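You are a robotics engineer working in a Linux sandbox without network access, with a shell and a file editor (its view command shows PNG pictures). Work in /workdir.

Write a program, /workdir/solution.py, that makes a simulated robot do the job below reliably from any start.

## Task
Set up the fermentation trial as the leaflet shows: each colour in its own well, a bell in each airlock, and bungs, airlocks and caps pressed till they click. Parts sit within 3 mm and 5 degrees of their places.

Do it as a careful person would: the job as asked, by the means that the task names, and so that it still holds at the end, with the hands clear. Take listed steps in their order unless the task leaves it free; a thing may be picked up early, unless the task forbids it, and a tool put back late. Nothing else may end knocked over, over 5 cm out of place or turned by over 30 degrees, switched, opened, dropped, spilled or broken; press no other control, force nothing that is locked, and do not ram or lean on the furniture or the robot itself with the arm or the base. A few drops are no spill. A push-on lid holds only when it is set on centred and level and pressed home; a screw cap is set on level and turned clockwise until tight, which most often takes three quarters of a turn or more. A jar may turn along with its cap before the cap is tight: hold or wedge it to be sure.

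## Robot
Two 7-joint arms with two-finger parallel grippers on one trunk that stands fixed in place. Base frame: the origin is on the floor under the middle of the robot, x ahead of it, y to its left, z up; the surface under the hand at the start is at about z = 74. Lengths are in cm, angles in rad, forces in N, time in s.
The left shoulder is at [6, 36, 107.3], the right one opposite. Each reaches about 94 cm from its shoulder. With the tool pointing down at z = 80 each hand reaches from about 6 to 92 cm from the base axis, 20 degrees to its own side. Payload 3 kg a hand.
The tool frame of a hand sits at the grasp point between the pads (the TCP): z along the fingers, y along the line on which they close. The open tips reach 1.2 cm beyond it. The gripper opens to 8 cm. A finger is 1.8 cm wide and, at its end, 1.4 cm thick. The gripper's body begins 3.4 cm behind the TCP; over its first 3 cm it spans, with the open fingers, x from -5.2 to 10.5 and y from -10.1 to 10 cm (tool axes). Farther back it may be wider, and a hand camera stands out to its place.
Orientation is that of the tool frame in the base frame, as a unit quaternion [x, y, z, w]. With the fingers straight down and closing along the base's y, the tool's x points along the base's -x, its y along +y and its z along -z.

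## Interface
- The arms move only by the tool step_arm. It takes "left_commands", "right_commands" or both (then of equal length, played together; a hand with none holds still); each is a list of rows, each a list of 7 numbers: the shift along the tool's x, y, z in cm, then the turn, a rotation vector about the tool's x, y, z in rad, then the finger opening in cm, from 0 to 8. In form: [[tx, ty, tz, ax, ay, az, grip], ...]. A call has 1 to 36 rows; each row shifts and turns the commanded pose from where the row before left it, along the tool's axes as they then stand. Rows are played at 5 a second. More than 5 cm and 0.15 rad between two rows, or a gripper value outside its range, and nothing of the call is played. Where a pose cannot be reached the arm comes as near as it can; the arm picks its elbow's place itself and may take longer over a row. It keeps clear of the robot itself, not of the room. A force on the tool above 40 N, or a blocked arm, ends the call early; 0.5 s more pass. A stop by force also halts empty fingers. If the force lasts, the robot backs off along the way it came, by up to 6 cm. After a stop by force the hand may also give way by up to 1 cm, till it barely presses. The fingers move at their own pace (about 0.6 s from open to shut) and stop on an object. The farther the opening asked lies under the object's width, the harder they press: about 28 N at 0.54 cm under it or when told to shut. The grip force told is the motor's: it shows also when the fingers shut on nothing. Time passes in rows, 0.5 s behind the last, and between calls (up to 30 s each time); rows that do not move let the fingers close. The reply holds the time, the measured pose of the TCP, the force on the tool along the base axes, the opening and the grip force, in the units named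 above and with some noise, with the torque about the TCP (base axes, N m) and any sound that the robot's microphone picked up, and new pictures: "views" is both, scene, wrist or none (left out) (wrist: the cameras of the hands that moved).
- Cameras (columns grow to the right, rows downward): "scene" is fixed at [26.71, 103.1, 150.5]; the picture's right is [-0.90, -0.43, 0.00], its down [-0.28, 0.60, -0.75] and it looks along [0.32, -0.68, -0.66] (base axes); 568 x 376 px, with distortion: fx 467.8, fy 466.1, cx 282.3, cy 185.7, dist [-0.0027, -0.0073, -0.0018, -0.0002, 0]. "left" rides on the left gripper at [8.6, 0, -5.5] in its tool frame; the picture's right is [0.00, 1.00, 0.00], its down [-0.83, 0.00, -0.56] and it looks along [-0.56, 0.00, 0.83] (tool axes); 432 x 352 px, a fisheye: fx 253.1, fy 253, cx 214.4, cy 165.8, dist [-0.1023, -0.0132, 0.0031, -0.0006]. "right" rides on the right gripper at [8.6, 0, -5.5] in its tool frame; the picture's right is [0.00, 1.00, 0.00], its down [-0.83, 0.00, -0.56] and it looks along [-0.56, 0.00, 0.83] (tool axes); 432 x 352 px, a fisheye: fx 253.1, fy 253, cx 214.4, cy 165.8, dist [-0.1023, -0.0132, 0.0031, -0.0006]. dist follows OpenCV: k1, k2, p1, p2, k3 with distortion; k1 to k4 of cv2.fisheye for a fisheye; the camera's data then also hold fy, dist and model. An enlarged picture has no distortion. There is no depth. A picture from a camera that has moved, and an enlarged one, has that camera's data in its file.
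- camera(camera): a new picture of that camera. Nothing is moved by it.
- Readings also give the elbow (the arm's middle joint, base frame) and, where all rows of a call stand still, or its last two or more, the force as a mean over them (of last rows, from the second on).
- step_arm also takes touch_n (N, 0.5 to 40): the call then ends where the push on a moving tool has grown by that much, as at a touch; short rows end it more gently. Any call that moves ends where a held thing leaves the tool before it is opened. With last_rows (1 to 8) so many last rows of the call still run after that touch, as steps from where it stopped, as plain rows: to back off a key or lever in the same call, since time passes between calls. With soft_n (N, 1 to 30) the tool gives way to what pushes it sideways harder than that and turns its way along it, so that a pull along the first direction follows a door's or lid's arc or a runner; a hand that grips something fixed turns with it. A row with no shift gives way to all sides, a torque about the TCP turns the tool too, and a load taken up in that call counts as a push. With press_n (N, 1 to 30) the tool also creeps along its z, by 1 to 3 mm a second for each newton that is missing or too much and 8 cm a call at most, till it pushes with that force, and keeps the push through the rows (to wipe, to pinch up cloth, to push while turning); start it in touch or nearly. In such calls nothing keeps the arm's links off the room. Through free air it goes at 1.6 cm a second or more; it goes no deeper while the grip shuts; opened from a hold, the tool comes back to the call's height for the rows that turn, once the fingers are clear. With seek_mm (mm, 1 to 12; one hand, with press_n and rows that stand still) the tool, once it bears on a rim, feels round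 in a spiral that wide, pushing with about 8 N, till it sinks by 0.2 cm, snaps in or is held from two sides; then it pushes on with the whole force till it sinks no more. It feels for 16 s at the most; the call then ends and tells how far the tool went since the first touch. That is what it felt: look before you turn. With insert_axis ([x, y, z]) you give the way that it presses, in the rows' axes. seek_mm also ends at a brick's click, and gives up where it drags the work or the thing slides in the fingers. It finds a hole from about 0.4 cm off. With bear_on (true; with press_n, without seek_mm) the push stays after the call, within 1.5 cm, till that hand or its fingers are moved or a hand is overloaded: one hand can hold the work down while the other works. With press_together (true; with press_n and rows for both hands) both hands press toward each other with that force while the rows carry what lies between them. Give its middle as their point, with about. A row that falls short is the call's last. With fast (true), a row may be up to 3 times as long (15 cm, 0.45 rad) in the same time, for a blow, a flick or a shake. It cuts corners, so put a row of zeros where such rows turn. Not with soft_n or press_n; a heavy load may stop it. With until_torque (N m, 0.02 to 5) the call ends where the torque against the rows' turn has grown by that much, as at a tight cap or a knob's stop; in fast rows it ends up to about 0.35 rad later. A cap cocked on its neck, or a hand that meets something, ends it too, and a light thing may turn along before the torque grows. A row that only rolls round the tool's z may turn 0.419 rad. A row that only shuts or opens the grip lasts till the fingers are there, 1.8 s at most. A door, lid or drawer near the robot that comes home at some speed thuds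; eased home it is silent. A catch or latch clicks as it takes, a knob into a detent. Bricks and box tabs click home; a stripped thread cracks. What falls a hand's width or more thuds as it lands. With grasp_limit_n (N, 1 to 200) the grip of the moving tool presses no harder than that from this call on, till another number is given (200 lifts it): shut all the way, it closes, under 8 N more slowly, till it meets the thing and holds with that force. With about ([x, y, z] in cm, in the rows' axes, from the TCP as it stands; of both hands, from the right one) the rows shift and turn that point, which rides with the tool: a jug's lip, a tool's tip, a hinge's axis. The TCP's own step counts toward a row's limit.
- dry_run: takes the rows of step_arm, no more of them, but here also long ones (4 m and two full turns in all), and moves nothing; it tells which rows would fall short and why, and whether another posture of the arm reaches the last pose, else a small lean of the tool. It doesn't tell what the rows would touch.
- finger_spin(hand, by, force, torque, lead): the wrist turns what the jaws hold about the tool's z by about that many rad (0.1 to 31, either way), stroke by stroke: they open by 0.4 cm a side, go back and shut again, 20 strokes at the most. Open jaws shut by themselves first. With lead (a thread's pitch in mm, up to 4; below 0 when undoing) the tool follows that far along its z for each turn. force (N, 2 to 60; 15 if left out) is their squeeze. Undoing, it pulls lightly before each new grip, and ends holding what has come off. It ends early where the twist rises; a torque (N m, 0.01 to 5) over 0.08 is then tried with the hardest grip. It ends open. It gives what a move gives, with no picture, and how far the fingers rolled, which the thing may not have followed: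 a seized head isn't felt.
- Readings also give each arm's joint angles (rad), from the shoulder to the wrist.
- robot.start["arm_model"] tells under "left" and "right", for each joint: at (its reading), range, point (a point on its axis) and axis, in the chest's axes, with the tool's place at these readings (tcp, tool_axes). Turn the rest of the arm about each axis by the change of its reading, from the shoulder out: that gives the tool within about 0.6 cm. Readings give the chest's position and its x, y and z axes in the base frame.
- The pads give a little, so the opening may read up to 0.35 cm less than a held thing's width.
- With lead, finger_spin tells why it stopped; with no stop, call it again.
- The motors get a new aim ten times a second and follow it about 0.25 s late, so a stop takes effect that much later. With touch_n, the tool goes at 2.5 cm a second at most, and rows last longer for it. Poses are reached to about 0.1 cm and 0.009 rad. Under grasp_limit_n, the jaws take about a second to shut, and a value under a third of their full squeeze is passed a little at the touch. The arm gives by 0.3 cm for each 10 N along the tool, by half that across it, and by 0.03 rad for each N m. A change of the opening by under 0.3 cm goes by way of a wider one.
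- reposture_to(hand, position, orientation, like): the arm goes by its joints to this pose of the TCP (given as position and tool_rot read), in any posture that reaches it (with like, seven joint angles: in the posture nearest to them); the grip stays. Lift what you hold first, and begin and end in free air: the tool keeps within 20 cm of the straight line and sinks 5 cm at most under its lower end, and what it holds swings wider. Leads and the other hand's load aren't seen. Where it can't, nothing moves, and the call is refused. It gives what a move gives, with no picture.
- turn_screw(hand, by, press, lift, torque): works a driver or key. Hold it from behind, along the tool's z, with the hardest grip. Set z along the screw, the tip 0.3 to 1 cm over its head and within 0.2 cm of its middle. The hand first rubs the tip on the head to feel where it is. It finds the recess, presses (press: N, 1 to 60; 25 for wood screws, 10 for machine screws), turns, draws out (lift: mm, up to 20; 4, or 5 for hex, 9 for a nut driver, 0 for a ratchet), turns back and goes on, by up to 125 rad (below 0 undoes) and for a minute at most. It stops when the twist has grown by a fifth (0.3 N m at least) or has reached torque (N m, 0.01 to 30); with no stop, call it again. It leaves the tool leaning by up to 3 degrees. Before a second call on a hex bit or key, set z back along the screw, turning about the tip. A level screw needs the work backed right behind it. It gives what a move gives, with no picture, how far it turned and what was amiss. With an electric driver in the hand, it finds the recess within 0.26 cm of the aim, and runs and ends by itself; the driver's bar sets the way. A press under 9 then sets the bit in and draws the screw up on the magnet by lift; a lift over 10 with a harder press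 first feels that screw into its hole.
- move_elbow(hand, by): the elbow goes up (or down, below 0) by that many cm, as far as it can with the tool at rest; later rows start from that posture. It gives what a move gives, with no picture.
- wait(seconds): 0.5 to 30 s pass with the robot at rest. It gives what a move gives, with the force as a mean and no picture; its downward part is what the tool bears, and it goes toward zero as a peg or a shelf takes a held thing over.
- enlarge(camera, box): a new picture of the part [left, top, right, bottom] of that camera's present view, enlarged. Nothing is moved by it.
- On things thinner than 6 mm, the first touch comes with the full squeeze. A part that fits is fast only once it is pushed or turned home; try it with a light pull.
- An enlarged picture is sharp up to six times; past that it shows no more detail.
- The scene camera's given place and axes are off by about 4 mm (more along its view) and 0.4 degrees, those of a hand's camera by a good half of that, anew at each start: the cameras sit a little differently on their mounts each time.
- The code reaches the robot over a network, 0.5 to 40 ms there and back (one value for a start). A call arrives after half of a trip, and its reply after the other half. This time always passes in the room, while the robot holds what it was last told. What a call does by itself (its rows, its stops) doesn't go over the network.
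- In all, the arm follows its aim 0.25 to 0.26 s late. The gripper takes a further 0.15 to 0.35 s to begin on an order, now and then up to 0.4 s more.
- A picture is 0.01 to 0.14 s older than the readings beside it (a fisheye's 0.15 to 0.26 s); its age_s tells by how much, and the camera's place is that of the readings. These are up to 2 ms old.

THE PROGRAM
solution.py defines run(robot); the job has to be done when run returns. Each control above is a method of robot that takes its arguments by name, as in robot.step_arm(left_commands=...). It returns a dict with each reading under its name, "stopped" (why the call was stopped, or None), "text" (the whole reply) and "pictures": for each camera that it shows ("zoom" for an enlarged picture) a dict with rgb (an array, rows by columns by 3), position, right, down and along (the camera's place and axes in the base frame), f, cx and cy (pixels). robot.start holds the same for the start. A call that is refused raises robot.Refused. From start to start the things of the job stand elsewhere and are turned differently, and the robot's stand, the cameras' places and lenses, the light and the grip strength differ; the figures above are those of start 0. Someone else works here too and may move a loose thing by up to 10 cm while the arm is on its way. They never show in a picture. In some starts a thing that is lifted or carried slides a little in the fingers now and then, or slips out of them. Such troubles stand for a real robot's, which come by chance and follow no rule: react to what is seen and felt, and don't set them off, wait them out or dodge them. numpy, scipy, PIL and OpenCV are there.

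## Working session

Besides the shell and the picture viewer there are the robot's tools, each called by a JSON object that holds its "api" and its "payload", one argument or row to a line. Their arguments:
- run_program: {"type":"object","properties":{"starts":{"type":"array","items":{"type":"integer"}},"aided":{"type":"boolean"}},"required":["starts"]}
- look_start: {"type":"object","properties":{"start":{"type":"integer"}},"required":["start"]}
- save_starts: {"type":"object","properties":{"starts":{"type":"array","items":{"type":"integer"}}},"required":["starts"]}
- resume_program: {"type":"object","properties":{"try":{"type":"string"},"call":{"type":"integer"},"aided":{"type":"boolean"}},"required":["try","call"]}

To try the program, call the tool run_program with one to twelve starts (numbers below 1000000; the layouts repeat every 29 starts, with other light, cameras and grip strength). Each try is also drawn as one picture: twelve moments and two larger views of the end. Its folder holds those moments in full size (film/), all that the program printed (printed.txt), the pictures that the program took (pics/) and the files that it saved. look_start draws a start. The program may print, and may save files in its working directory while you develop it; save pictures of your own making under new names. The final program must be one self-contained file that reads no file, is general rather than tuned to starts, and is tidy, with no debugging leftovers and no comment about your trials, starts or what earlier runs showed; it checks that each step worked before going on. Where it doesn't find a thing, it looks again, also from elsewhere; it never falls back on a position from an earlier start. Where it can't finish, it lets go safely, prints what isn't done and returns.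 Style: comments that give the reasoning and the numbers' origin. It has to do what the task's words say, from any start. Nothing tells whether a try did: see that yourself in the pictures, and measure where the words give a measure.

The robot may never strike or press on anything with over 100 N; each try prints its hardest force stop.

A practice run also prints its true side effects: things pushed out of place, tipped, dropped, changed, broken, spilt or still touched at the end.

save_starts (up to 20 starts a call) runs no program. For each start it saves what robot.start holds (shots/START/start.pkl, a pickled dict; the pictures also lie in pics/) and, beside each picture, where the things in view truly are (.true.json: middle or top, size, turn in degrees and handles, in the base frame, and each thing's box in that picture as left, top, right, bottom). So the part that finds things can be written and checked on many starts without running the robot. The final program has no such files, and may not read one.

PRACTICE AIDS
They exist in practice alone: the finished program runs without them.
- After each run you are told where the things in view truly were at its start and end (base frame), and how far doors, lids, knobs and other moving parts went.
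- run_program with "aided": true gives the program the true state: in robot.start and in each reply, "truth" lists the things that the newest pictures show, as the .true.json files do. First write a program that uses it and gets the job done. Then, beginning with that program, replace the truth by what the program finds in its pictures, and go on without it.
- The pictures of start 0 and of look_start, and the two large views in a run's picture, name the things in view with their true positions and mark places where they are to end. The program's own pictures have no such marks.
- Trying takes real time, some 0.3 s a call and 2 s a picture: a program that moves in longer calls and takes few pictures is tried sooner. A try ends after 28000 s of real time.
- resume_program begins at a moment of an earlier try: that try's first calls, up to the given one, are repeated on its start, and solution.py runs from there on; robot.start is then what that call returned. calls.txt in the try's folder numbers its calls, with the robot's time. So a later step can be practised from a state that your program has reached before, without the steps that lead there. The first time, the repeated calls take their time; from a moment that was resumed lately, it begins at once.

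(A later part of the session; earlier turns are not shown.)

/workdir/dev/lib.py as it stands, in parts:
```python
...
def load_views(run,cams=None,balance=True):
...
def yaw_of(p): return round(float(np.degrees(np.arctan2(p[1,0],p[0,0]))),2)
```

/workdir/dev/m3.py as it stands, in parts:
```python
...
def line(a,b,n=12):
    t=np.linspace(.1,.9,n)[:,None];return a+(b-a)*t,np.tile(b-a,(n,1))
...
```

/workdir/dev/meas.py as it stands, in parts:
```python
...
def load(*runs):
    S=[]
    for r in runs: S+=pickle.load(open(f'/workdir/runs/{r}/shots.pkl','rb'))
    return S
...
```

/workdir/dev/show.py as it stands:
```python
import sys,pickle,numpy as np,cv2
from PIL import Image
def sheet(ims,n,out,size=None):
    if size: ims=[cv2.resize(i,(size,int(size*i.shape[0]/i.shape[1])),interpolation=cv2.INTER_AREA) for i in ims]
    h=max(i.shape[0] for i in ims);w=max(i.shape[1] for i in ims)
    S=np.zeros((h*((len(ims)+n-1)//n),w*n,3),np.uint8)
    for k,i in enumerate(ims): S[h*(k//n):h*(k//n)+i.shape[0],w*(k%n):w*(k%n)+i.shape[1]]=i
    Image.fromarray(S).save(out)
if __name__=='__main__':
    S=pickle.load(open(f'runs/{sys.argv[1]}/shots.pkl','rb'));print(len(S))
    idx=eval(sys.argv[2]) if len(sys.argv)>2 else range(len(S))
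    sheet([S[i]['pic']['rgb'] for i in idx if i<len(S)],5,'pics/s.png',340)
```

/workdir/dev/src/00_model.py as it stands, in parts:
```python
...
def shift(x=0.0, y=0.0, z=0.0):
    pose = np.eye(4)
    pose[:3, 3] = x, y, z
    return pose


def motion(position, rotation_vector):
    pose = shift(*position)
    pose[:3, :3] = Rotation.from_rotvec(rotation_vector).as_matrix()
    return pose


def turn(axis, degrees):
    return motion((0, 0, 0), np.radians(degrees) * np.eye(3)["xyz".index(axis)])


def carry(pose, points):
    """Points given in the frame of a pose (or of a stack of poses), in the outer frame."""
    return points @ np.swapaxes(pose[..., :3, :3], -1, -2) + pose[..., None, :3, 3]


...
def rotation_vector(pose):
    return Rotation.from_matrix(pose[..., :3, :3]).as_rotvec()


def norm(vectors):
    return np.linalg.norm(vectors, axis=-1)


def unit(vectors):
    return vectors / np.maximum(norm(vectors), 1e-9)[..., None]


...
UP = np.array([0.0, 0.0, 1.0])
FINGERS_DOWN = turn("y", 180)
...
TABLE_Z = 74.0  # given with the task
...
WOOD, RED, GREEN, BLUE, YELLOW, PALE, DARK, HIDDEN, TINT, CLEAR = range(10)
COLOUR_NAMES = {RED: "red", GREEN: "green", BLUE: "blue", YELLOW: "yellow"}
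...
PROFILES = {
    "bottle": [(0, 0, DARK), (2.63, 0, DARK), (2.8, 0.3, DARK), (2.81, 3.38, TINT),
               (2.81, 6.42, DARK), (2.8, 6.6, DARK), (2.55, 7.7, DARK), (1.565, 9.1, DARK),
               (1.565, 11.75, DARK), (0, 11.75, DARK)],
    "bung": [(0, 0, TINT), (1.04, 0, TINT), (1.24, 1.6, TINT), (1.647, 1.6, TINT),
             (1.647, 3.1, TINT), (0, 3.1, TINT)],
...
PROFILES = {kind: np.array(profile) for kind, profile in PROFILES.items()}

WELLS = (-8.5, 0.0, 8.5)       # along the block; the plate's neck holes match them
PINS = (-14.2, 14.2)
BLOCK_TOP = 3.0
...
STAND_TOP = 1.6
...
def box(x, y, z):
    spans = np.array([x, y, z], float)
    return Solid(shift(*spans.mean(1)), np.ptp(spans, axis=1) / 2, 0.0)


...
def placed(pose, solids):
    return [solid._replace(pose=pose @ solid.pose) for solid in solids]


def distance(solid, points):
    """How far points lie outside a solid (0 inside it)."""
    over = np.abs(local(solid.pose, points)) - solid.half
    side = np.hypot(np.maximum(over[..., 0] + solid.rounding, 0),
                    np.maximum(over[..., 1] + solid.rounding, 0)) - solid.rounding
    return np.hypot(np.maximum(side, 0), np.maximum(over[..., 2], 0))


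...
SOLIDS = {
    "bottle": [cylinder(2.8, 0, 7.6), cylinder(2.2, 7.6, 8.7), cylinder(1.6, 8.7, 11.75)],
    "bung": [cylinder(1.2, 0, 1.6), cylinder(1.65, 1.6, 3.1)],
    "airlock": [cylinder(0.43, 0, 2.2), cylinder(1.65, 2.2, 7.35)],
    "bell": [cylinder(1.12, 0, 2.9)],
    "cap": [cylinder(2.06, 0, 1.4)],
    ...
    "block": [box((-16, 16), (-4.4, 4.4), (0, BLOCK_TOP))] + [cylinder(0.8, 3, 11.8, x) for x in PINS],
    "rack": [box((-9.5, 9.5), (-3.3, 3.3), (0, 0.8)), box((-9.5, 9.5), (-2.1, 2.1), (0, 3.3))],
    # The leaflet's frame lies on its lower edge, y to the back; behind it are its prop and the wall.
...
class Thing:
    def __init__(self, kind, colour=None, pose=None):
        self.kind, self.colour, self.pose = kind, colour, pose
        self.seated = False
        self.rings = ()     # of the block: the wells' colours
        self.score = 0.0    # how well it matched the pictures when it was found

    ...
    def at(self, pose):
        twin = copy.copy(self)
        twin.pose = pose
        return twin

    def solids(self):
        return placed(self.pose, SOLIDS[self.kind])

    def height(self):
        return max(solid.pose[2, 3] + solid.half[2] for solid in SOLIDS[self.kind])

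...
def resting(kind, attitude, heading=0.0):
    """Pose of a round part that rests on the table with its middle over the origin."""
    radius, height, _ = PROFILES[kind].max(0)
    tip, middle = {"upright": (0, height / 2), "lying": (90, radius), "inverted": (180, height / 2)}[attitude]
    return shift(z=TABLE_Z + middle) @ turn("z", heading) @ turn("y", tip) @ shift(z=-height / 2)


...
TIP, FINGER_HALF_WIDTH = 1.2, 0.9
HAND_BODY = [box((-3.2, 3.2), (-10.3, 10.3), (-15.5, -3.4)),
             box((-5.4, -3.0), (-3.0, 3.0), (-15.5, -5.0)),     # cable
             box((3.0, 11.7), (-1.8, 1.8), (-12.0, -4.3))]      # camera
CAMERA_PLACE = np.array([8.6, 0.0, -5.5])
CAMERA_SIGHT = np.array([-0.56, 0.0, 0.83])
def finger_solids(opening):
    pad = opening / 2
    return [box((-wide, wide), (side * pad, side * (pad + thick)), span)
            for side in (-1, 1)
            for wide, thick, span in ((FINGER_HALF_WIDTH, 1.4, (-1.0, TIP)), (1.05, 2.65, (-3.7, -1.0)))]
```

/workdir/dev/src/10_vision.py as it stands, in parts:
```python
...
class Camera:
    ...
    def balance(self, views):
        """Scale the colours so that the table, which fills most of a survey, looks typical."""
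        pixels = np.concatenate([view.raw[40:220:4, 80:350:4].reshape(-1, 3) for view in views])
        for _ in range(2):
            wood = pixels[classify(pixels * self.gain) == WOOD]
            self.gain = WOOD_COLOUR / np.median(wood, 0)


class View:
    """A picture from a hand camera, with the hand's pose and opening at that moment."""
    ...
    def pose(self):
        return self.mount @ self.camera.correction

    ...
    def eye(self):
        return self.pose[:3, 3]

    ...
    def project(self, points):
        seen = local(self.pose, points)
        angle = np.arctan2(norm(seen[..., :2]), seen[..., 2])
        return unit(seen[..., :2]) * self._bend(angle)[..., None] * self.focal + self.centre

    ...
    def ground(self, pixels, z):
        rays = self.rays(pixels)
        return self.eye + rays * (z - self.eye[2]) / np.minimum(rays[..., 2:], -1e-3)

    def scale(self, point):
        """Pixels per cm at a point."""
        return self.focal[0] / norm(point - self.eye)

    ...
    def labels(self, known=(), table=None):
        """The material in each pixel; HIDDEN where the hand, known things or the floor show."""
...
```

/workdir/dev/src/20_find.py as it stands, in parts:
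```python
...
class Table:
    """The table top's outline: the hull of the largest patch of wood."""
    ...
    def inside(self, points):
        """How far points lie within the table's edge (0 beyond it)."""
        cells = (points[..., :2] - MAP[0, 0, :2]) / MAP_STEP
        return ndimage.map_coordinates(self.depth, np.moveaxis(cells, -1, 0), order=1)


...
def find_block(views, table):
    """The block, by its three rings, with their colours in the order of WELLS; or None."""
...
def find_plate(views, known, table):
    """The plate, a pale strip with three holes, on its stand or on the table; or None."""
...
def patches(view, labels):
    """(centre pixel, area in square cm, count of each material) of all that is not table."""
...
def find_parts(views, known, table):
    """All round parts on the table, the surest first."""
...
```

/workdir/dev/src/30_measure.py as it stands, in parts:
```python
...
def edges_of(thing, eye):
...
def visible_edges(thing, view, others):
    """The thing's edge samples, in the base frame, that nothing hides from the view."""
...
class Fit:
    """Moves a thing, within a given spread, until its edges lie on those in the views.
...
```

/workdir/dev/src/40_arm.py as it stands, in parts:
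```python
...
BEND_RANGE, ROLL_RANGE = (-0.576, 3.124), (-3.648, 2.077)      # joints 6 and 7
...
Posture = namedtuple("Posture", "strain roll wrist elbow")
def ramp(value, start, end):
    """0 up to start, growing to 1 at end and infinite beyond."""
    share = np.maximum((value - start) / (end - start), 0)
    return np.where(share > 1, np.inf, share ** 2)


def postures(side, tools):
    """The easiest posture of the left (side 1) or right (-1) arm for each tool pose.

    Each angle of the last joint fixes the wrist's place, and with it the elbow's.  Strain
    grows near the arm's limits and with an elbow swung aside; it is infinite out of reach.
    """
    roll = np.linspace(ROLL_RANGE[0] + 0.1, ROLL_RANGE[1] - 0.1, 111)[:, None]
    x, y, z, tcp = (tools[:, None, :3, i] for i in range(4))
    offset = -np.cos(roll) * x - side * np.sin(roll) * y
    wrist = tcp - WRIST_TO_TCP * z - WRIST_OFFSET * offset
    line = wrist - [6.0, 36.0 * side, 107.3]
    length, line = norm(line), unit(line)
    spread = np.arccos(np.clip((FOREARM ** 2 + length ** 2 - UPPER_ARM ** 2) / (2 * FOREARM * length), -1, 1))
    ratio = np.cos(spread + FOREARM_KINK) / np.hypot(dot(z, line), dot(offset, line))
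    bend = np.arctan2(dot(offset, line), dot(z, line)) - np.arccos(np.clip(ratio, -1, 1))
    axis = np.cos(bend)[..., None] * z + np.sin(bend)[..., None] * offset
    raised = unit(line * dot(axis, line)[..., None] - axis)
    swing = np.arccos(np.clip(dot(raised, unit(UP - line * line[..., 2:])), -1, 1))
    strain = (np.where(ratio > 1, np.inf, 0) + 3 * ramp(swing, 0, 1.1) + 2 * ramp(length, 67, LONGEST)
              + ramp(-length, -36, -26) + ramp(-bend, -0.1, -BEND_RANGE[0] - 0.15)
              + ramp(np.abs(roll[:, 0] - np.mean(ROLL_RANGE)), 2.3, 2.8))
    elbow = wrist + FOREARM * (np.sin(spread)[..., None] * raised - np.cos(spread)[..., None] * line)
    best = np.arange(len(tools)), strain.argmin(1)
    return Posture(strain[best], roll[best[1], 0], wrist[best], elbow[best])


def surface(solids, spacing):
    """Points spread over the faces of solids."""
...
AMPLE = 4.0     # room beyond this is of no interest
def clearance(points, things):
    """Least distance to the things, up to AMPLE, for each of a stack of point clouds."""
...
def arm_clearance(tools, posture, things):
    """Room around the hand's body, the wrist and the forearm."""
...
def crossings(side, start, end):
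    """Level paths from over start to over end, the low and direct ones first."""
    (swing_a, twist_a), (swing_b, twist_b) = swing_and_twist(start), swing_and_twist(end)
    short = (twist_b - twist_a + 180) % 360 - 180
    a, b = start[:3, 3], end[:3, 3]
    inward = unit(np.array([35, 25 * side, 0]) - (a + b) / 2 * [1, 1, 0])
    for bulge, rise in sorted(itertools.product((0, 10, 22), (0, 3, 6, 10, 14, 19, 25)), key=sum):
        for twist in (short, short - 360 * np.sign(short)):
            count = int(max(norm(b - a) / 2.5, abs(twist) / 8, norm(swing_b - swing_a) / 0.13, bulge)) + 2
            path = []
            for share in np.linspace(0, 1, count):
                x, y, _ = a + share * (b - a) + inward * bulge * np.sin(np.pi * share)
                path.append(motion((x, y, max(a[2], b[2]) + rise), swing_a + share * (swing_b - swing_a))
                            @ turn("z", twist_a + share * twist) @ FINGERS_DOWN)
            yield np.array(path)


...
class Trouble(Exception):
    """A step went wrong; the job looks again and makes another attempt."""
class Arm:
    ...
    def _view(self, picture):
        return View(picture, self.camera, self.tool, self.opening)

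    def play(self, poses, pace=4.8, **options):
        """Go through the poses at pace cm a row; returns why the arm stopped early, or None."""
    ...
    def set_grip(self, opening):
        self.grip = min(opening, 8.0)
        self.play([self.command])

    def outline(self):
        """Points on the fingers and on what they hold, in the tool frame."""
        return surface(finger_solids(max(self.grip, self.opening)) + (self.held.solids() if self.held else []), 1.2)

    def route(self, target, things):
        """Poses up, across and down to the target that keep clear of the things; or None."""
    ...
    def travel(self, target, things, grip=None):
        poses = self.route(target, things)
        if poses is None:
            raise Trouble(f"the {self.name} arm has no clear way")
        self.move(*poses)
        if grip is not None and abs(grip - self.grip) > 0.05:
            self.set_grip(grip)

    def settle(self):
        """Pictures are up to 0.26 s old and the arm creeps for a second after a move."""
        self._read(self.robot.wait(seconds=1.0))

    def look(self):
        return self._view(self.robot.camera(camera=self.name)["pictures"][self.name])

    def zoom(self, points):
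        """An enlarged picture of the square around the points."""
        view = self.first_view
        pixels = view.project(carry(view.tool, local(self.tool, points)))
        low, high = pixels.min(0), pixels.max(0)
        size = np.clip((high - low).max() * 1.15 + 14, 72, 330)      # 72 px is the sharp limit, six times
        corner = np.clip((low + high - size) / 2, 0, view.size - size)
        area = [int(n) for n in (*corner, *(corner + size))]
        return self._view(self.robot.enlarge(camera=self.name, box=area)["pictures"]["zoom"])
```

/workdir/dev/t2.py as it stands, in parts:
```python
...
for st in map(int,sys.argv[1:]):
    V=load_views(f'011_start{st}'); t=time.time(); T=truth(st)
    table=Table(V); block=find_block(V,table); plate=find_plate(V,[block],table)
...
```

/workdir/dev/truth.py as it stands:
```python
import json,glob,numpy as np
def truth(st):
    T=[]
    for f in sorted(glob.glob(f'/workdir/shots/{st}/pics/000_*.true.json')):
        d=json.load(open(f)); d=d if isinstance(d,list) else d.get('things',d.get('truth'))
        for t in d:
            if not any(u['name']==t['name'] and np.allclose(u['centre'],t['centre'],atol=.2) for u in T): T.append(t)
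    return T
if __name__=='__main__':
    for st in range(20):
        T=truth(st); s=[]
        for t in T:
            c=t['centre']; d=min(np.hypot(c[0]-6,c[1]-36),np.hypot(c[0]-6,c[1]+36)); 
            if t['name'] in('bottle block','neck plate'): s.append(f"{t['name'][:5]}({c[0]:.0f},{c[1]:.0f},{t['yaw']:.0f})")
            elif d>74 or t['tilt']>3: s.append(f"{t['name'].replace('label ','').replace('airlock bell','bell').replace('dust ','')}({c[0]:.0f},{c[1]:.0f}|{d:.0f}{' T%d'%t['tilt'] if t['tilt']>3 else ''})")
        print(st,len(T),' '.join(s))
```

```bash
cd /workdir/dev; python - <<'E'
s=open('src/40_arm.py').read()
s=s.replace('''    """Level paths from over start to over end, the low and direct ones first."""''','''    """Paths from over start to over end, the low and direct ones first."""''')
s=s.replace('''    for bulge, rise in sorted(itertools.product((0, 10, 22), (0, 3, 6, 10, 14, 19, 25)), key=sum):
''','''    for bulge, rise in sorted(itertools.product((0, 10, 22), (0, 3, 6, 9, 13, 17, 22, 28)), key=sum):
        low, high = (np.maximum(ends, min(a[2], b[2]) + rise) * UP + ends * (1 - UP) for ends in (a, b))
''').replace("low, high = (np.maximum(ends, min(a[2], b[2]) + rise) * UP + ends * (1 - UP) for ends in (a, b))","over_a, over_b = (np.r_[point[:2], max(point[2], min(a[2], b[2]) + rise)] for point in (a, b))")
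s=s.replace('''                x, y, _ = a + share * (b - a) + inward * bulge * np.sin(np.pi * share)
                path.append(motion((x, y, max(a[2], b[2]) + rise), swing_a + share * (swing_b - swing_a))
''','''                place = over_a + share * (over_b - over_a) + inward * bulge * np.sin(np.pi * share)
                path.append(motion(place, swing_a + share * (swing_b - swing_a))
''').replace("norm(b - a) / 2.5","norm(over_b - over_a) / 3")
s=s.replace("ramp(-bend, -0.1, -BEND_RANGE[0] - 0.15)","2 * ramp(-bend, -0.5, -BEND_RANGE[0] - 0.15)")
a=s.index('    def zoom(self')
s=s[:a]+'''    def view_from(self, tool):
        """What the camera would have in sight with the hand there."""
        view = copy.copy(self.first_view)
        view.mount = tool @ np.linalg.inv(view.tool) @ view.mount
        view.hand = placed(tool, finger_solids(self.opening) + HAND_BODY[:1])
        return view

    def zoom(self, points, margin):
        """An enlarged picture of the square around the points, with margin cm to spare."""
        view = self.view_from(self.tool)
        pixels = view.project(points)
        low, high = pixels.min(0), pixels.max(0)
        size = (high - low).max() + 2 * margin * view.scale(points.mean(0))
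        size = np.clip(size, 72, 330)      # 72 px is the sharp limit, six times
        corner = np.clip((low + high - size) / 2, 0, view.size - size)
        area = [int(n) for n in (*corner, *(corner + size))]
        return self._view(self.robot.enlarge(camera=self.name, box=area)["pictures"]["zoom"])
'''
open('src/40_arm.py','w').write(s)
s=open('src/00_model.py').read()
s=s.replace("        self.seated = False\n","")
open('src/00_model.py','w').write(s)
E
cat > src/50_plan.py <<'E'


# ---------------------------------------------------------------- choosing grasps

# How each part goes in: what it sits on, the height of its seat over that thing's frame, how
# far above the seat it can first touch, and the push at which to stop.  Bungs and airlocks
# click at about 6 N and caps at up to 16 N; the others only have to be felt to arrive.
Joint = namedtuple("Joint", "base height entry push clicks")
JOINTS = {
    "bottle": Joint("block", 0.8, 2.2, 4, False),
    "plate": Joint("block", 9.8, 2.75, 7, False),
    "bung": Joint("bottle", 10.15, 1.6, 10, True),
    "airlock": Joint("bung", 0.93, 2.17, 10, True),
    "bell": Joint("airlock", 3.55, 3.8, 2.5, False),
    "cap": Joint("airlock", 6.6, 0.8, 20, True),
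}

# Where the fingers take a round part: its width there, the middle of that stretch, and the
# lowest height that they may reach without touching what the part goes into.
Handle = namedtuple("Handle", "width middle lowest")
HANDLES = {
    "bottle": Handle(3.13, 10.5, 9.6),
    "bung": Handle(3.29, 2.35, 1.65),
    "airlock": Handle(3.28, 5.2, 4.8),
    "bell": Handle(2.24, 1.45, 1.65),
    "cap": Handle(4.1, 0.7, 0.13),
}

# pose: the tool in the part's frame; final: the part can be seated with this grasp.
Grasp = namedtuple("Grasp", "pose width opening cost final")
Move = namedtuple("Move", "cost arm grasp tool roll")
HOVER = 7.0     # from this far above a grasp the part is in the middle of the picture


def finger_reach(tilt):
    """How far below the TCP the fingers end when the tool is tilted about its closing line."""
    return TIP * np.cos(np.radians(tilt)) + FINGER_HALF_WIDTH * abs(np.sin(np.radians(tilt)))


def grasps_of(part):
    """A positive tilt raises the camera's side of the hand.  Tilting outwards adds reach."""
    def leaning(height, tilt):
        return shift(z=height) @ turn("y", tilt) @ FINGERS_DOWN

    if part.kind == "plate":
        across = [Grasp(leaning(0.08 + finger_reach(tilt), tilt), 5.5, 7.3, (tilt / 15) ** 2, True) for tilt in (0, 10, 20)]
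        # With a finger in each of two neck holes the hand can lean outwards and stays narrow
        # across the plate; that serves to fetch it from afar or from beside the block.
        return across + [
            Grasp(shift(x=web, y=tilt / 120) @ turn("z", 90) @ leaning(0.08 + finger_reach(tilt), tilt),
                  5.1, 6.6, 1 + (tilt / 25) ** 2, False)
            for web in (-4.25, 4.25) for tilt in (-20, -10, 0, 10, 20, 30, 40)]
    width, middle, lowest = HANDLES[part.kind]
    upright = part.pose[2, 2] > 0.7
    # A part that lies on the table is too low for the fingers to reach past its axis.
    backs = (0,) if upright else (0, 0.35, 0.7)
    final = [Grasp(leaning(lowest + finger_reach(tilt), tilt) @ shift(z=-back), width, width + 1.7,
                   (tilt / 30) ** 2 + 2 * back, True) for tilt in range(-50, 51, 10) for back in backs]
    return final if upright else final + [
        Grasp(leaning(middle, side * tilt) @ shift(z=-back), width, width + 1.7, ((tilt - 90) / 40) ** 2 + back, False)
        for side in (-1, 1) for tilt in range(60, 151, 15) for back in backs]


def spins_of(part):
    """The turns about its own axis that leave a part as it is."""
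    return np.array([turn("z", angle) for angle in range(0, 360, 180 if part.kind == "plate" else 10)])


def crowding(room, least):
    return np.where(room < least, np.inf, 1.5 / np.maximum(room, least) - 1.5 / AMPLE)


def rate_tools(arm, part, grasp, tools, things, straddled=()):
    """Cost of having the hand at each tool pose on the part, and the last joint's angle there."""
    posture = postures(arm.side, tools)
    cost = posture.strain + 0.3 * postures(arm.side, shift(z=HOVER) @ tools).strain
    fingers = carry(tools, surface(finger_solids(grasp.opening), 0.9))
    cost[fingers[..., 2].min(1) < TABLE_Z + 0.02] = np.inf
    open_ = np.isfinite(cost)
    if open_.any():
        reachable = Posture(*(values[open_] for values in posture))
        # The least room allows for places known to 0.3 cm and for the spacing of the points.
        cost[open_] += crowding(arm_clearance(tools[open_], reachable, things + [part]), 0.8)
        cost[open_] += 0.5 * crowding(clearance(fingers[open_], [t for t in things if t not in straddled]), 0.45)
    return cost, posture.roll


def best_move(arm, part, grasp, things, straddled=(), roll=None):
    """The best way round for this grasp on the part, or None; roll is the joint angle to stay near."""
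    tools = part.pose @ spins_of(part) @ grasp.pose
    cost, rolls = rate_tools(arm, part, grasp, tools, things, straddled)
    cost += 0.12 * np.abs(rolls - (arm.roll if roll is None else roll))
    best = cost.argmin()
    return Move(cost[best], arm, grasp, tools[best], rolls[best]) if np.isfinite(cost[best]) else None


def cheapest(moves):
    return min((move for move in moves if move), key=lambda move: move.cost, default=None)


def possible_picks(arms, part, things, final_only=False):
    moves = (best_move(arm, part, grasp, things) for arm in arms for grasp in grasps_of(part)
             if grasp.final or not final_only)
    return sorted((move._replace(cost=move.cost + move.grasp.cost) for move in moves if move), key=lambda move: move.cost)


def best_transfer(picks, goal, things, straddled=()):
    """The pick with which the part is best brought to the goal in one go, with the cost of both ends."""
    best = None
    for pick in picks:
        if best and pick.cost > best.cost:
            break
        put = best_move(pick.arm, goal, pick.grasp, things, straddled, pick.roll)
        best = cheapest([best, put and pick._replace(cost=pick.cost + put.cost)])
    return best


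def free_places(part, things, table):
    """Poses in which the part could rest on open table within easy reach, the best first."""
    if part.kind == "plate":
        rests = [shift(z=TABLE_Z) @ turn("z", heading) for heading in range(0, 180, 30)]
    elif part.pose[2, 2] > 0.7:
        rests = [resting(part.kind, "upright")]
    else:
        rests = [resting(part.kind, "lying", heading) for heading in range(0, 360, 45)]
    poses = np.array([shift(x, y) @ rest for x in range(34, 70, 4) for y in range(-44, 45, 4) for rest in rests])
    points = carry(poses, surface(SOLIDS[part.kind], 2.0))
    # Room is measured out to 12 cm, which is what the hand needs all round.
    room = np.min([distance(solid, points).min(1) for thing in things for solid in thing.solids()], 0)
    room = np.minimum(room, table.inside(points).min(1) - 2)
    merit = np.minimum(room, 12) - 0.12 * norm(poses[:, :2, 3] - [52, 0])
    return [part.at(poses[i]) for i in np.argsort(-merit) if room[i] > 3.5]
E
cat > src/60_job.py <<'E'


# ---------------------------------------------------------------- the job

# A slot is a kind of part and the well that it belongs to, in the leaflet's order.  The middle
# well comes first, while the hand still has room on both sides of it.
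STEPS = [[(kind, well) for well in ((1,) if kind == "plate" else (1, 0, 2))] for kind in JOINTS]
ATTEMPTS = 7
SURVEY_Z = 108.0        # clears the leaflet, which is the tallest thing


class Changed(Trouble):
    """The table is no longer as it was last seen."""


class Job:
    def __init__(self, robot):
        self.arms = [Arm(robot, "left"), Arm(robot, "right")]
        self.table = self.block = None
        self.fixtures = {}      # by kind: things that only have to be kept clear of
        self.loose = []         # parts on the table
        self.seated = {}        # parts in place, by slot
        self.surveys = 0

    def things(self, *but):
        every = [self.block, *self.fixtures.values(), *self.loose, *self.seated.values()]
        return [thing for thing in every if thing and thing not in but]

    def parts_for(self, slot):
        kind, well = slot
        return [part for part in self.loose
                if part.kind == kind and (kind in ("plate", "bell") or part.colour == self.block.rings[well])]

    def base_of(self, slot):
        return self.seated.get((JOINTS[slot[0]].base, slot[1]), self.block)

    def goal(self, slot):
        """The part of this slot as it will sit, built up from what is already there."""
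        kind, well = slot
        joint = JOINTS[kind]
        if joint.base == "block":
            origin = (self.block.pose @ shift(x=WELLS[well]))[:3, 3]
        else:
            below = (joint.base, well)
            origin = (self.seated.get(below) or self.goal(below)).pose[:3, 3]
        heading = np.degrees(np.arctan2(self.block.pose[1, 0], self.block.pose[0, 0]))
        colour = {"plate": None, "bell": YELLOW}.get(kind, self.block.rings[well])
        return Thing(kind, colour, shift(*origin) @ shift(z=joint.height) @ turn("z", heading))

    def name(self, slot):
        return "the plate" if slot[0] == "plate" else f"the {slot[0]} of the {COLOUR_NAMES[self.block.rings[slot[1]]]} well"

    # ------------------------------------------------------------ looking

    def park(self, arm):
        """Out of the other arm's way, and of its camera's."""
        home = shift(36, 52 * arm.side, 112) @ FINGERS_DOWN
        if norm(arm.tool[:3, 3] - home[:3, 3]) > 2:
            arm.travel(home, self.things())

    def engage(self, arm):
        for other in self.arms:
            if other is not arm:
                self.park(other)

    def survey_views(self):
        """Pictures of the whole table; every other survey looks from other places and sides."""
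        again = self.surveys % 2
        self.surveys += 1
        views = []
        for arm, lanes in zip(self.arms, ((52, 18), (-38, -8))):
            if arm.held:
                continue
            self.engage(arm)
            stations = [(36, 0), (56, 0), (74, -15)] if not again else [(48, 0), (64, 20), (76, 20)]
            for lane, order in zip(lanes, (stations, stations[::-1])):
                for x, tilt in order:
                    heading = turn("z", 180 - 60 * arm.side) if again and tilt else np.eye(4)
                    tool = shift(x, lane + 6 * again * arm.side, SURVEY_Z) @ heading @ turn("y", tilt) @ FINGERS_DOWN
                    if arm.route(tool, self.things()):
                        arm.travel(tool, self.things(), grip=8.0)
                        arm.settle()
                        views.append(arm.look())
        return views

    def calibrate(self, arm):
        """Find the camera's error on its mount from views of the block's rings from all sides."""
        # The parts are not known yet, so stay above the tallest of them.
        things = self.things() + [Thing("canopy", pose=shift(60, 0, TABLE_Z))]
        centre = (self.block.pose @ shift(z=BLOCK_TOP))[:3, 3]
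        tools = np.array([shift(*centre) @ turn("z", spin) @ turn("y", tilt) @ FINGERS_DOWN
                          @ shift(*(-CAMERA_PLACE - far * CAMERA_SIGHT))
                          for spin in range(0, 360, 15) for tilt, far in ((-20, 34), (0, 26), (25, 24), (50, 26))])
        posture = postures(arm.side, tools)
        usable = (posture.strain < 1.5) & (arm_clearance(tools, posture, things) > 2.5)
        tools, rolls = tools[usable], posture.roll[usable]
        chosen = [np.abs(rolls).argmin()]
        while len(chosen) < 6:      # each as unlike the others as can be
            chosen.append(np.min([norm(rotation_vector(np.linalg.inv(tools[i]) @ tools)) for i in chosen], 0).argmax())
        self.engage(arm)
        views = []
        for i in sorted(chosen, key=lambda i: rolls[i]):
            if arm.route(tools[i], things):
                arm.travel(tools[i], things)
                arm.settle()
                views.append(arm.zoom(carry(self.block.pose, edges_of(self.block, None)[:, :3]), 1.0))
        arm.travel(shift(z=8) @ arm.command @ shift(z=-4), things)
        fit = Fit(self.block, views, [0.5, 0.5, 0.1, 0.002, 0.002, 0.03], camera=arm.camera)
        if len(views) < 4 or fit.support < 0.6:
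            raise Changed(f"the {arm.name} camera could not be calibrated on the block")
        self.block.pose = fit.pose

    def sharpen(self, thing, views):
        """Improve on a rough place of a thing that rests level."""
        fit = Fit(thing, views, [0.6, 0.6, 0.03, 0, 0, 0.03 if thing.kind not in PROFILES else 0], self.things(thing))
        if fit.support > 0.4:
            thing.pose = fit.pose
        return fit.support > 0.4

    def first_survey(self):
        views = self.survey_views()
        for arm in self.arms:
            arm.camera.balance([view for view in views if view.camera is arm.camera])
        self.table = Table(views)
        self.block = find_block(views, self.table)
        if not self.block:
            raise Changed("the block is not in sight")
        self.locate(views, with_parts=False)
        for arm in self.arms[::-1]:
            self.calibrate(arm)
        self.locate(views)

    def survey(self):
        views = self.survey_views()
        before = self.block.pose
        self.loose = []
        if not self.sharpen(self.block, views):
            found = find_block(views, self.table)
            if found:
                self.block.pose = found.pose if found.rings == self.block.rings else found.pose @ turn("z", 180)
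                self.sharpen(self.block, views)
        for part in self.seated.values():
            part.pose = self.block.pose @ np.linalg.inv(before) @ part.pose
        self.locate(views)

    def locate(self, views, with_parts=True):
        """Find anew all that is neither seated nor held; the big things first, as they hide the small."""
        self.loose = []
        built = [self.block, *self.seated.values()]
        placed_kinds = [part.kind for part in built] + [arm.held.kind for arm in self.arms if arm.held]
        if "plate" not in placed_kinds:
            plate = find_plate(views, built, self.table)
            if plate:
                self.sharpen(plate, views)
                self.loose.append(plate)
                if plate.pose[2, 3] > TABLE_Z + STAND_TOP / 2:
                    self.fixtures["stand"] = Thing("stand", pose=shift(z=-STAND_TOP) @ plate.pose)
        for kind, find in (("leaflet", find_leaflet), ("rack", find_rack)):
            thing = find(views, self.things(self.fixtures.get(kind), self.fixtures.get("rack")), self.table)
            if thing:
                self.fixtures[kind] = thing
                self.sharpen(thing, views)
        if not with_parts:
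            return
        for part in find_parts(views, self.things(), self.table):
            have = [other for other in self.things() + [arm.held for arm in self.arms if arm.held]
                    if (other.kind, other.colour) == (part.kind, part.colour)]
            if len(have) < (3 if part.kind == "bell" else 1):
                self.loose.append(part)

    def check_surroundings(self, arm):
        """Raise Changed if the hand camera shows something where the table should be bare."""
        view = arm.look()
        for centre, area, counts in patches(view, view.labels(self.things(), self.table)):
            if counts[DARK] < 0.7 * counts.sum() and norm(view.ground(centre, TABLE_Z) - arm.tool[:3, 3]) < 35:
                raise Changed(f"something unknown lies near {view.ground(centre, TABLE_Z)[:2].round()}")

    def measure(self, arm, thing, spread, others, frame=None, near=None):
        """Fit a thing in an enlarged picture of it, or of its edges within near = (point, distance)."""
        points = visible_edges(thing, arm.view_from(arm.tool), others)[:, :3]
        if near:
            points = points[norm(points - near[0]) < near[1]]
        if len(points) < 8:
            points = thing.middle()[None]
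        return Fit(thing, [arm.zoom(points, 0.4 + 1.5 * max(spread[:3]))], spread, others, frame)

    # ------------------------------------------------------------ picking up

    def pick(self, part, move):
        arm, grasp = move.arm, move.grasp
        self.engage(arm)
        others = self.things(part)
        arm.travel(shift(z=HOVER) @ move.tool, self.things(), grip=grasp.opening)
        arm.settle()
        self.check_surroundings(arm)
        level = part.kind in PROFILES and abs(part.pose[2, 2]) > 0.7
        fit = self.measure(arm, part, [0.5, 0.5, 0.03, 0.003, 0.003, 0 if level else 0.03 if part.kind == "plate" else 0.15], others)
        if fit.support < 0.55:
            raise Changed(f"the {part} is not where it was seen")
        tool = fit.pose @ np.linalg.inv(part.pose) @ move.tool
        part.pose = fit.pose
        if np.isinf(rate_tools(arm, part, grasp, (shift(z=0.05) @ tool)[None], others)[0][0]):
            raise Trouble(f"seen from close by, the {part} needs another grasp")
        arm.move(shift(z=HOVER - 1) @ tool, pace=2)
        if arm.play([tool], touch_n=3.5) and arm.tool[2, 3] > tool[2, 3] + 0.25:
            raise Changed(f"the hand touched something on its way down to the {part}")
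        arm.set_grip(0.0)
        if not -0.5 < arm.opening - grasp.width < 0.4:
            arm.set_grip(grasp.opening)
            raise Changed(f"the fingers shut to {arm.opening} cm on the {part}")
        self.loose.remove(part)
        # The fingers centre and square the part; along them it stays as it was.
        ideal = np.linalg.inv(tool) @ part.pose
        miss = np.linalg.inv(arm.tool) @ tool
        arm.held = part.at(motion(miss[:3, 3] * [1, 0, 1], rotation_vector(miss) * [0, 1, 0]) @ ideal)
        arm.grasp = grasp
        arm.move(shift(z=HOVER) @ arm.command, pace=1.5)

    def holding(self, arm):
        """Whether the part is still between the fingers."""
        return arm.opening > arm.grasp.width - 0.9

    def measure_held(self, arm):
        """Parts can slide between the pads, and turn about the line on which they close."""
        fit = self.measure(arm, arm.held.at(arm.tool @ arm.held.pose), [0.35, 0.03, 0.35, 0.005, 0.07, 0.005], [], arm.tool)
        if fit.support < 0.45:
            raise Trouble(f"the {arm.held} cannot be made out in the fingers")
        arm.held.pose = np.linalg.inv(arm.tool) @ fit.pose

    def held_grasp(self, arm):
        return arm.grasp._replace(pose=np.linalg.inv(arm.held.pose))

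    def let_go(self, arm):
        arm.set_grip(arm.grasp.opening - 0.3)
        part, arm.held = arm.held.at(arm.tool @ arm.held.pose), None
        arm.move(shift(z=HOVER) @ arm.command, pace=1.5)
        return part

    # ------------------------------------------------------------ putting down and seating

    def set_down(self, arm, slot):
        """Put the held part on open table, from where it can be taken to its seat."""
        part, grasp = arm.held.at(arm.tool @ arm.held.pose), self.held_grasp(arm)
        plan = self.relay(part, [Move(0, arm, grasp._replace(pose=shift(z=0.1) @ grasp.pose), None, arm.roll)], slot)
        if not plan:
            raise Trouble(f"there is no place to put the {part} down")
        rest = plan[1]
        move = best_move(arm, rest.at(shift(z=0.1) @ rest.pose), grasp, self.things())
        goal = shift(z=-0.1) @ move.tool @ arm.held.pose
        arm.travel(shift(z=HOVER) @ move.tool, self.things())
        arm.settle()
        self.measure_held(arm)
        tool = goal @ np.linalg.inv(arm.held.pose)
        arm.move(shift(z=HOVER - 1) @ tool, shift(z=1.0) @ tool, pace=2)
        arm.play([shift(z=-0.4) @ tool], pace=0.15, touch_n=2)
        self.loose.append(self.let_go(arm).at(goal))

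    def sighting(self, arm, tool, base, near):
        """A pose close to tool from which the held part does not hide its seat."""
        aside = unit(tool[:3, 1] * [1, 1, 0])
        ahead = np.cross(UP, aside)
        steps = np.array([a * ahead + b * aside for a in (0, -3, 3, -6, 6) for b in (0, -4, 4, -7, 7)])
        tools = np.array([shift(*step) @ tool for step in steps])
        posture = postures(arm.side, tools)
        room = np.minimum(arm_clearance(tools, posture, self.things()), clearance(carry(tools, arm.outline()), self.things()))
        merit = np.full(len(tools), -np.inf)
        for i in np.flatnonzero(np.isfinite(posture.strain) & (room > 1.0)):
            points = visible_edges(base, arm.view_from(tools[i]), self.hiding(base) + [arm.held.at(tools[i] @ arm.held.pose)])[:, :3]
            merit[i] = (norm(points - near[0]) < near[1]).sum() * (1 - 0.04 * norm(steps[i]))
        return tools[merit.argmax()]

    def hiding(self, thing):
        """What can hide a thing; an airlock's clear cup hides nothing of the bell in it."""
        return [other for other in self.things(thing) if (thing.kind, other.kind) != ("bell", "airlock")]

    def seat_move(self, arm, slot):
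        """Where the hand has to be for the held part to be seated; None if it cannot be."""
        goal, grasp = self.goal(slot), self.held_grasp(arm)
        lowest = carry(grasp.pose, surface(finger_solids(grasp.width), 2.0))[:, 2].min()
        if slot[0] == "bell":       # it is let go with the fingers just over the airlock's rim
            goal.pose = shift(z=JOINTS["bell"].entry + 0.15 - lowest) @ goal.pose
        return best_move(arm, goal, grasp, self.things(), self.stack(slot)) if grasp.final else None

    def stack(self, slot):
        return [part for (kind, well), part in self.seated.items() if well == slot[1] and kind != "plate"] if slot[0] != "plate" else []

    def seat(self, arm, slot, move):
        joint, base = JOINTS[slot[0]], self.base_of(slot)
        goal = self.goal(slot)
        mouth = goal.pose[:3, 3] + joint.entry * UP
        near = (mouth, 30.0 if slot[0] == "plate" else 5.0)
        spin = np.linalg.inv(goal.pose) @ move.tool @ arm.held.pose
        spin[:3, 3] = 0
        over = shift(z=joint.entry + 4) @ goal.pose @ spin @ np.linalg.inv(arm.held.pose)
        arm.travel(self.sighting(arm, over, base, near), self.things())
        arm.settle()
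        self.measure_held(arm)
        held = arm.held.at(arm.tool @ arm.held.pose)
        yaw = 0.01 if slot[0] == "plate" else 0.002 * (base is self.block)
        fit = self.measure(arm, base, [0.2, 0.2, 0.02, 0.002, 0.002, yaw], self.hiding(base) + [held], near=near)
        if fit.support < 0.4:
            raise Changed(f"the {base} is not where it was")
        base.pose = fit.pose
        tool = self.goal(slot).pose @ spin @ np.linalg.inv(arm.held.pose)
        self.lower(arm, slot, tool)
        self.let_go(arm)
        self.inspect(arm, slot)

    def lower(self, arm, slot, tool):
        """Lower the held part until it is home, with the hand at tool."""
        joint = JOINTS[slot[0]]
        stop = 0.0
        if slot[0] == "bell":
            lowest = carry(tool, surface(finger_solids(arm.opening), 2.0))[:, 2].min()
            stop = self.goal(slot).pose[2, 3] + joint.entry + 0.15 - lowest
        arm.move(shift(z=max(arm.tool[2, 3] - tool[2, 3] - 1, joint.entry + 2)) @ tool, shift(z=joint.entry + 0.6) @ tool, pace=1.5)
        # The hand gives by 0.05 cm for each newton, so the aim lies that much beyond the seat.
        beyond = 0 if slot[0] == "bell" else 0.3 + 0.05 * joint.push
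        arm.play([shift(z=stop - beyond) @ tool], pace=0.2, touch_n=joint.push)
        clicked = self.clicked(arm)

        def gap():
            return arm.tool[2, 3] - tool[2, 3] - stop

        if not clicked and gap() > 0.3 and self.holding(arm):       # caught on an edge: feel for the opening
            arm.play([arm.command] * 3, press_n=max(joint.push, 8), seek_mm=4, insert_axis=[*map(float, -arm.tool[2, :3])])
            clicked = self.clicked(arm)
        if joint.clicks and not clicked and gap() < 0.6:
            arm.play([shift(z=-2.0) @ arm.command], pace=0.15, touch_n=28)
            clicked = self.clicked(arm)
        if not self.holding(arm) or (not clicked and gap() > 0.3):
            raise Trouble(f"{self.name(slot)} did not go in; {gap():.1f} cm are missing")

    @staticmethod
    def clicked(arm):
        return "snap" in str(arm.reply.get("heard"))

    def inspect(self, arm, slot):
        """After letting go, see that the part sits in its place."""
        goal = self.goal(slot)
        arm.settle()
        fit = self.measure(arm, goal, [0.1, 0.1, 0.3, 0.02, 0.02, 0], self.hiding(goal),
                           near=(goal.middle() + goal.height() / 2 * UP, 30.0 if slot[0] == "plate" else 6.0))
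        self.seated[slot] = goal

    # ------------------------------------------------------------ deciding what to do

    def transfer(self, part, slot, things):
        """The best pick from which the part can be seated directly, or None."""
        goal = self.goal(slot)
        if slot[0] == "bell":
            goal.pose = shift(z=JOINTS["bell"].entry + 0.15 - HANDLES["bell"].lowest) @ goal.pose
        stack = [thing for thing in things if thing.kind in PROFILES and slot[0] != "plate"
                 and norm((thing.pose - goal.pose)[:2, 3]) < 1]
        return best_transfer(possible_picks(self.arms, part, things, True), goal, things, stack)

    def scene_for(self, slot, part):
        """The things as they will stand when the slot's turn has come."""
        earlier = [other for step in STEPS[:list(JOINTS).index(slot[0])] for other in step if other not in self.seated]
        gone = [part] + [loose for other in earlier for loose in self.parts_for(other)]
        return self.things(*gone) + [self.goal(other) for other in earlier]

    def relay(self, part, picks, slot):
        """A pick and a free place by way of which the part can reach its slot, or None."""
        plans = []
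        for count, rest in enumerate(free_places(part, self.things(part), self.table)[:60]):
            if plans and count > 10:
                break
            there = best_transfer(picks, rest, self.things(part))
            onward = there and self.transfer(rest, slot, self.scene_for(slot, part))
            if onward:
                plans.append((there.cost + onward.cost + 0.05 * count, there, rest))
        return min(plans, key=lambda plan: plan[0])[1:] if plans else None

    def relocate(self, part, slot):
        picks = possible_picks(self.arms, part, self.things(part))
        plan = picks and self.relay(part, picks, slot)
        if plan:
            self.pick(part, plan[0])
            self.set_down(plan[0].arm, slot)
        return bool(plan)

    def slot_of(self, part):
        return next(slot for step in STEPS for slot in step if slot not in self.seated and part in self.parts_for(slot))

    def make_room(self):
        """Fetch now what the growing assembly would put out of the hands' reach."""
        for part in list(self.loose):
            slot = self.slot_of(part)
            scene = self.scene_for(slot, part)
            if not possible_picks(self.arms, part, scene, final_only=part.kind == "plate"):
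                self.relocate(part, slot)

    def advance(self, slots):
        """One action towards filling one of these slots."""
        for arm in self.arms:
            if arm.held:
                self.loose.append(arm.held)
                slot = self.slot_of(arm.held)
                self.loose.pop()
                slot = self.wanted if self.wanted in slots and self.wanted[0] == slot[0] == "bell" else slot
                move = slot in slots and self.seat_move(arm, slot)
                return self.seat(arm, slot, move) if move else self.set_down(arm, slot)
        wanted = [(slot, part) for slot in slots for part in self.parts_for(slot)]
        if not wanted:
            raise Changed(f"{self.name(slots[0])} is not in sight")
        for slot, part in wanted:
            move = self.transfer(part, slot, self.things(part))
            if move:
                self.wanted = slot
                return self.pick(part, move)
        for slot, part in wanted:
            if self.relocate(part, slot):
                return None
        for slot, part in wanted:      # hemmed in: move a neighbour aside
            for other in sorted(self.loose, key=lambda other: norm(other.middle() - part.middle()))[1:4]:
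                if possible_picks(self.arms, part, self.things(part, other)) and self.relocate(other, self.slot_of(other)):
                    return None
        raise Changed(f"no grasp was found for {self.name(slots[0])}")

    def recover(self, trouble):
        """Get the hands clear, and look again if anything may have moved."""
        print(f"Trouble: {trouble}.")
        changed = isinstance(trouble, Changed)
        for arm in self.arms:
            if arm.held and not self.holding(arm):
                print(f"The {arm.held} slipped out of the fingers.")
                arm.held, changed = None, True
            if arm.tool[2, 3] < 100:
                arm.play([shift(z=5) @ arm.command], pace=1.5)
        if changed:
            self.survey()

    def work(self):
        self.first_survey()
        self.make_room()
        for step in STEPS:
            troubles = 0
            while slots := [slot for slot in step if slot not in self.seated]:
                try:
                    self.advance(slots)
                except Trouble as trouble:
                    troubles += 1
                    if troubles > ATTEMPTS:
                        raise
                    self.recover(trouble)


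def run(robot):
    job = Job(robot)
    job.work()
    for arm in job.arms:
        job.park(arm)
E
python - <<'E'
s=open('/workdir/dev/src/00_model.py').read()
s=s.replace('''    "rack": [box(''','''    "canopy": [box((-60, 60), (-100, 100), (0, 12))],     # stands in for parts not yet found
    "rack": [box(''')
open('/workdir/dev/src/00_model.py','w').write(s)
E
cat > x_log.py <<'E'
# ---- development logging (not part of the final program)
import pickle as _pk, time as _time, traceback as _tb
_LOG=[]; _J=[None]
def _t(): return max(a.reply['time_s'] for a in _J[0].arms)
def _pv(v): return dict(pic={k:x for k,x in v.picture.items()},tool=v.tool,arm=[a.name for a in _J[0].arms if a.camera is v.camera][0],opening=v.opening_,corr=v.camera.correction,gain=v.camera.gain)
_vi=View.__init__
def _vinit(s,picture,camera,tool,opening): _vi(s,picture,camera,tool,opening); s.opening_=opening
View.__init__=_vinit
def _pt(t): return dict(kind=t.kind,colour=t.colour,pose=t.pose,rings=t.rings)
_fi=Fit.__init__
def _finit(s,thing,views,spread,others=(),frame=None,camera=None):
    _fi(s,thing,views,spread,others,frame,camera)
    who=_tb.extract_stack(limit=4); who=who[-3].name if who[-2].name=='measure' else who[-2].name
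    print(f'  [{len(_LOG)}] t{_t():.0f} {who} {thing} sup {s.support:.2f}/{s.samples} d {s.state[:3].round(2)} r {s.state[3:6].round(3)} at {s.thing.middle().round(2)}'+(f' cam {s.state[6:].round(3)}' if camera else ''))
    _LOG.append(dict(type='fit',who=who,thing=_pt(thing),views=[_pv(v) for v in views] if who!='sharpen' else [],spread=spread,others=[_pt(o) for o in others],frame=frame,pose=s.pose,support=s.support,t=_t()))
Fit.__init__=_finit
_lo=Job.locate
def _locate(s,views,*a,**k):
    _lo(s,views,*a,**k)
    print(f' [{len(_LOG)}] LOCATE',len(s.loose),' | '.join(f'{p} {p.middle()[:2].round(1)} {p.score:.2f}'+('' if p.pose[2,2]>.9 else f' axis{p.pose[:3,2].round(1)}') for p in s.loose))
    _LOG.append(dict(type='locate',views=[_pv(v) for v in views],things=[_pt(o) for o in s.things()],seated={k:_pt(v) for k,v in s.seated.items()}))
Job.locate=_locate
_lk=Arm.look
def _look(s):
    v=_lk(s)
    if _tb.extract_stack(limit=2)[0].name!='survey_views': _LOG.append(dict(type='look',views=[_pv(v)],things=[_pt(o) for o in _J[0].things()],t=_t()))
    return v
Arm.look=_look
_pl=Arm.play
def _play(s,poses,pace=4.8,**o):
    r=_pl(s,poses,pace,**o); rep=s.reply
    if o or r or rep.get('heard'): print(f'    t{_t():.0f} {s.name} {({k:v for k,v in o.items() if k!="insert_axis"})} left {(poses[-1][:3,3]-s.tool[:3,3]).round(2)} F {rep[s.name+"_contact_force"]} open {s.opening} heard {rep.get("heard")} stop {str(r)[:110]}')
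    return r
Arm.play=_play
_pi=Job.pick
def _pick(s,part,move):
    g=move.grasp; print(f'PICK t{_t():.0f} {part} at {part.middle().round(1)} {move.arm.name} cost {move.cost:.1f} tilt {np.degrees(np.arctan2(g.pose[2,0],-g.pose[2,2])):.0f} final {g.final} roll {move.roll:.1f}')
    _pi(s,part,move); print('    grip',move.arm.opening)
Job.pick=_pick
_ji=Job.__init__
def _jinit(s,robot): _J[0]=s; _ji(s,robot)
Job.__init__=_jinit
_run=run
def run(robot):
    np.set_printoptions(suppress=True,linewidth=250); t=_time.process_time()
    try: _run(robot)
    except Exception: print(_tb.format_exc()[-1500:])
    finally:
        for e in _LOG:
            for v in e['views']:
                if not isinstance(v['pic']['rgb'],bytes): v['pic']['rgb']=cv2.imencode('.jpg',v['pic']['rgb'],[1,97,cv2.IMWRITE_JPEG_SAMPLING_FACTOR,cv2.IMWRITE_JPEG_SAMPLING_FACTOR_444])[1].tobytes()
        _pk.dump(_LOG,open('log.pkl','wb'))
        print('END seated',len(_J[0].seated),'cpu',round(_time.process_time()-t))
E
cat > t4.py <<'E'
# offline planning on the surveyed layouts
from lib import *
class FakeRobot:
    def __init__(s,st): s.start=pickle.load(open(f'/workdir/shots/{st}/start.pkl','rb'))
for st in map(int,sys.argv[1:]):
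    job=Job(FakeRobot(st)); V=load_views(f'011_start{st}')
    for a in job.arms: a.roll=0
    job.table=Table(V); job.block=find_block(V,job.table); job.sharpen(job.block,V); job.locate(V)
    print('START',st,{k:(v.pose[:2,3].round(1),yaw_of(v.pose)) for k,v in job.fixtures.items()})
    for part in sorted(job.loose,key=lambda p:list(JOINTS).index(p.kind)):
        t=time.time(); slot=job.slot_of(part); m=job.transfer(part,slot,job.scene_for(slot,part)); tag=''
        if not m:
            picks=possible_picks(job.arms,part,job.things(part)); r=picks and job.relay(part,picks,slot); m=r and r[0]; tag=f'RELAY {r and r[1].pose[:2,3]} later-picks {len(possible_picks(job.arms,part,job.scene_for(slot,part)))}'
        if tag or m.cost>3: print('  ',part,part.middle().round(),tag,m and f'{m.arm.name} cost {m.cost:.1f} tilt {np.degrees(np.arctan2(m.grasp.pose[2,0],-m.grasp.pose[2,2])):.0f}',f'{time.time()-t:.1f}s')
E
python t4.py 2 5 9 10 12 13 14 17
```

```text
START 2 {'stand': (array([89.5,  5.9]), 90.21), 'leaflet': (array([95.5,  5.4]), -91.31), 'rack': (array([ 85.1, -26.7]), 90.73)}
   plate [89.  6. 76.] RELAY [] later-picks 0 [] 0.1s
   blue cap [ 88. -40.  75.]  right cost 4.1 tilt 30 0.2s
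START 5 {'stand': (array([77.9, 18.9]), 92.64), 'leaflet': (array([85.2, 28.8]), -92.71), 'rack': (array([ 75.9, -12.2]), 89.9)}
   plate [78. 19. 76.] RELAY [] later-picks 0 [] 0.2s
START 9 {'stand': (array([83. ,  5.2]), 90.81), 'leaflet': (array([90.5,  5.4]), -91.74), 'rack': (array([ 79., -30.]), 85.91)}
   plate [83.  5. 76.] RELAY [] later-picks 0 [] 0.2s
START 10 {'stand': (array([77.5,  8.7]), 85.52), 'leaflet': (array([86.3, 13.7]), -93.66), 'rack': (array([ 75.9, -22.2]), 90.14)}
   plate [78.  9. 76.] RELAY [] later-picks 0 [] 0.3s
   green airlock [ 94. -18.  78.] RELAY [] later-picks 0 [] 0.3s
   blue airlock [ 95. -30.  78.]  right cost 5.0 tilt -40 0.2s
START 12 {'stand': (array([78.1, 14.8]), 89.93), 'leaflet': (array([85.4, 26.4]), -84.75), 'rack': (array([ 75.9, -17.1]), 89.37)}
   plate [78. 15. 76.] RELAY [] later-picks 0 [] 0.2s
START 13 {'stand': (array([78.4, -0.4]), 89.73), 'leaflet': (array([83.4, -0.7]), -89.26), 'rack': (array([ 76. , -32.1]), 89.78)}
   plate [78. -0. 76.] RELAY [] later-picks 0 [] 0.2s
START 14 {'stand': (array([77.5, 10.8]), 91.57), 'leaflet': (array([84.5,  6.7]), -91.59), 'rack': (array([ 76. , -22.4]), 89.98)}
   plate [77. 11. 76.] RELAY [] later-picks 0 [] 0.2s
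   green airlock [ 94. -19.  78.] RELAY [] later-picks 0 [] 0.4s
START 17 {'stand': (array([89.1, 12. ]), 90.85), 'leaflet': (array([95.3, 10.6]), -86.65), 'rack': (array([ 86.4, -22. ]), 89.84)}
   plate [89. 12. 76.] RELAY [] later-picks 0 [] 0.1s
```

```bash
cd /workdir/dev; python - <<'E'
from lib import *
from truth import truth
for st in range(20):
    for t in truth(st):
        c=np.array(t['centre']); c[2]=t['foot_top_z'][1]; d=min(norm(c-[6,36*s,107.3]) for s in(1,-1))
        if d>88.5: print(st,t['name'],t['centre'],round(d,1))
ims=[np.array(Image.open(f'/workdir/shots/{s}/pics/000_scene.png').convert('RGB')) for s in (14,18,10,7,6,8)]
sheet(ims,3,'/workdir/pics/s.png')
E
```

```text
1 airlock bell [88.4, -23.9, 75.4] 88.7
2 neck plate [89.2, 6.0, 76.0] 93.7
4 green airlock [90.8, -25.4, 77.7] 89.3
5 airlock bell [86.0, -6.8, 75.4] 90.4
6 blue airlock [94.4, -30.7, 77.7] 92.3
7 red airlock [95.4, -32.8, 77.7] 93.1
8 green airlock [93.7, -31.5, 77.7] 91.6
9 airlock bell [88.6, -22.9, 75.4] 89.0
10 green airlock [93.9, -17.3, 77.7] 93.5
10 blue airlock [94.6, -29.9, 77.7] 92.5
11 blue airlock [89.6, -17.8, 77.7] 89.4
12 red airlock [87.2, -9.1, 77.7] 89.4
14 green airlock [94.3, -19.0, 77.7] 93.6
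15 green airlock [90.0, -24.2, 77.7] 88.7
17 neck plate [89.2, 12.1, 76.0] 91.9
18 airlock bell [90.6, -33.9, 75.4] 89.9
18 green dust cap [90.4, -12.3, 74.7] 93.3
```

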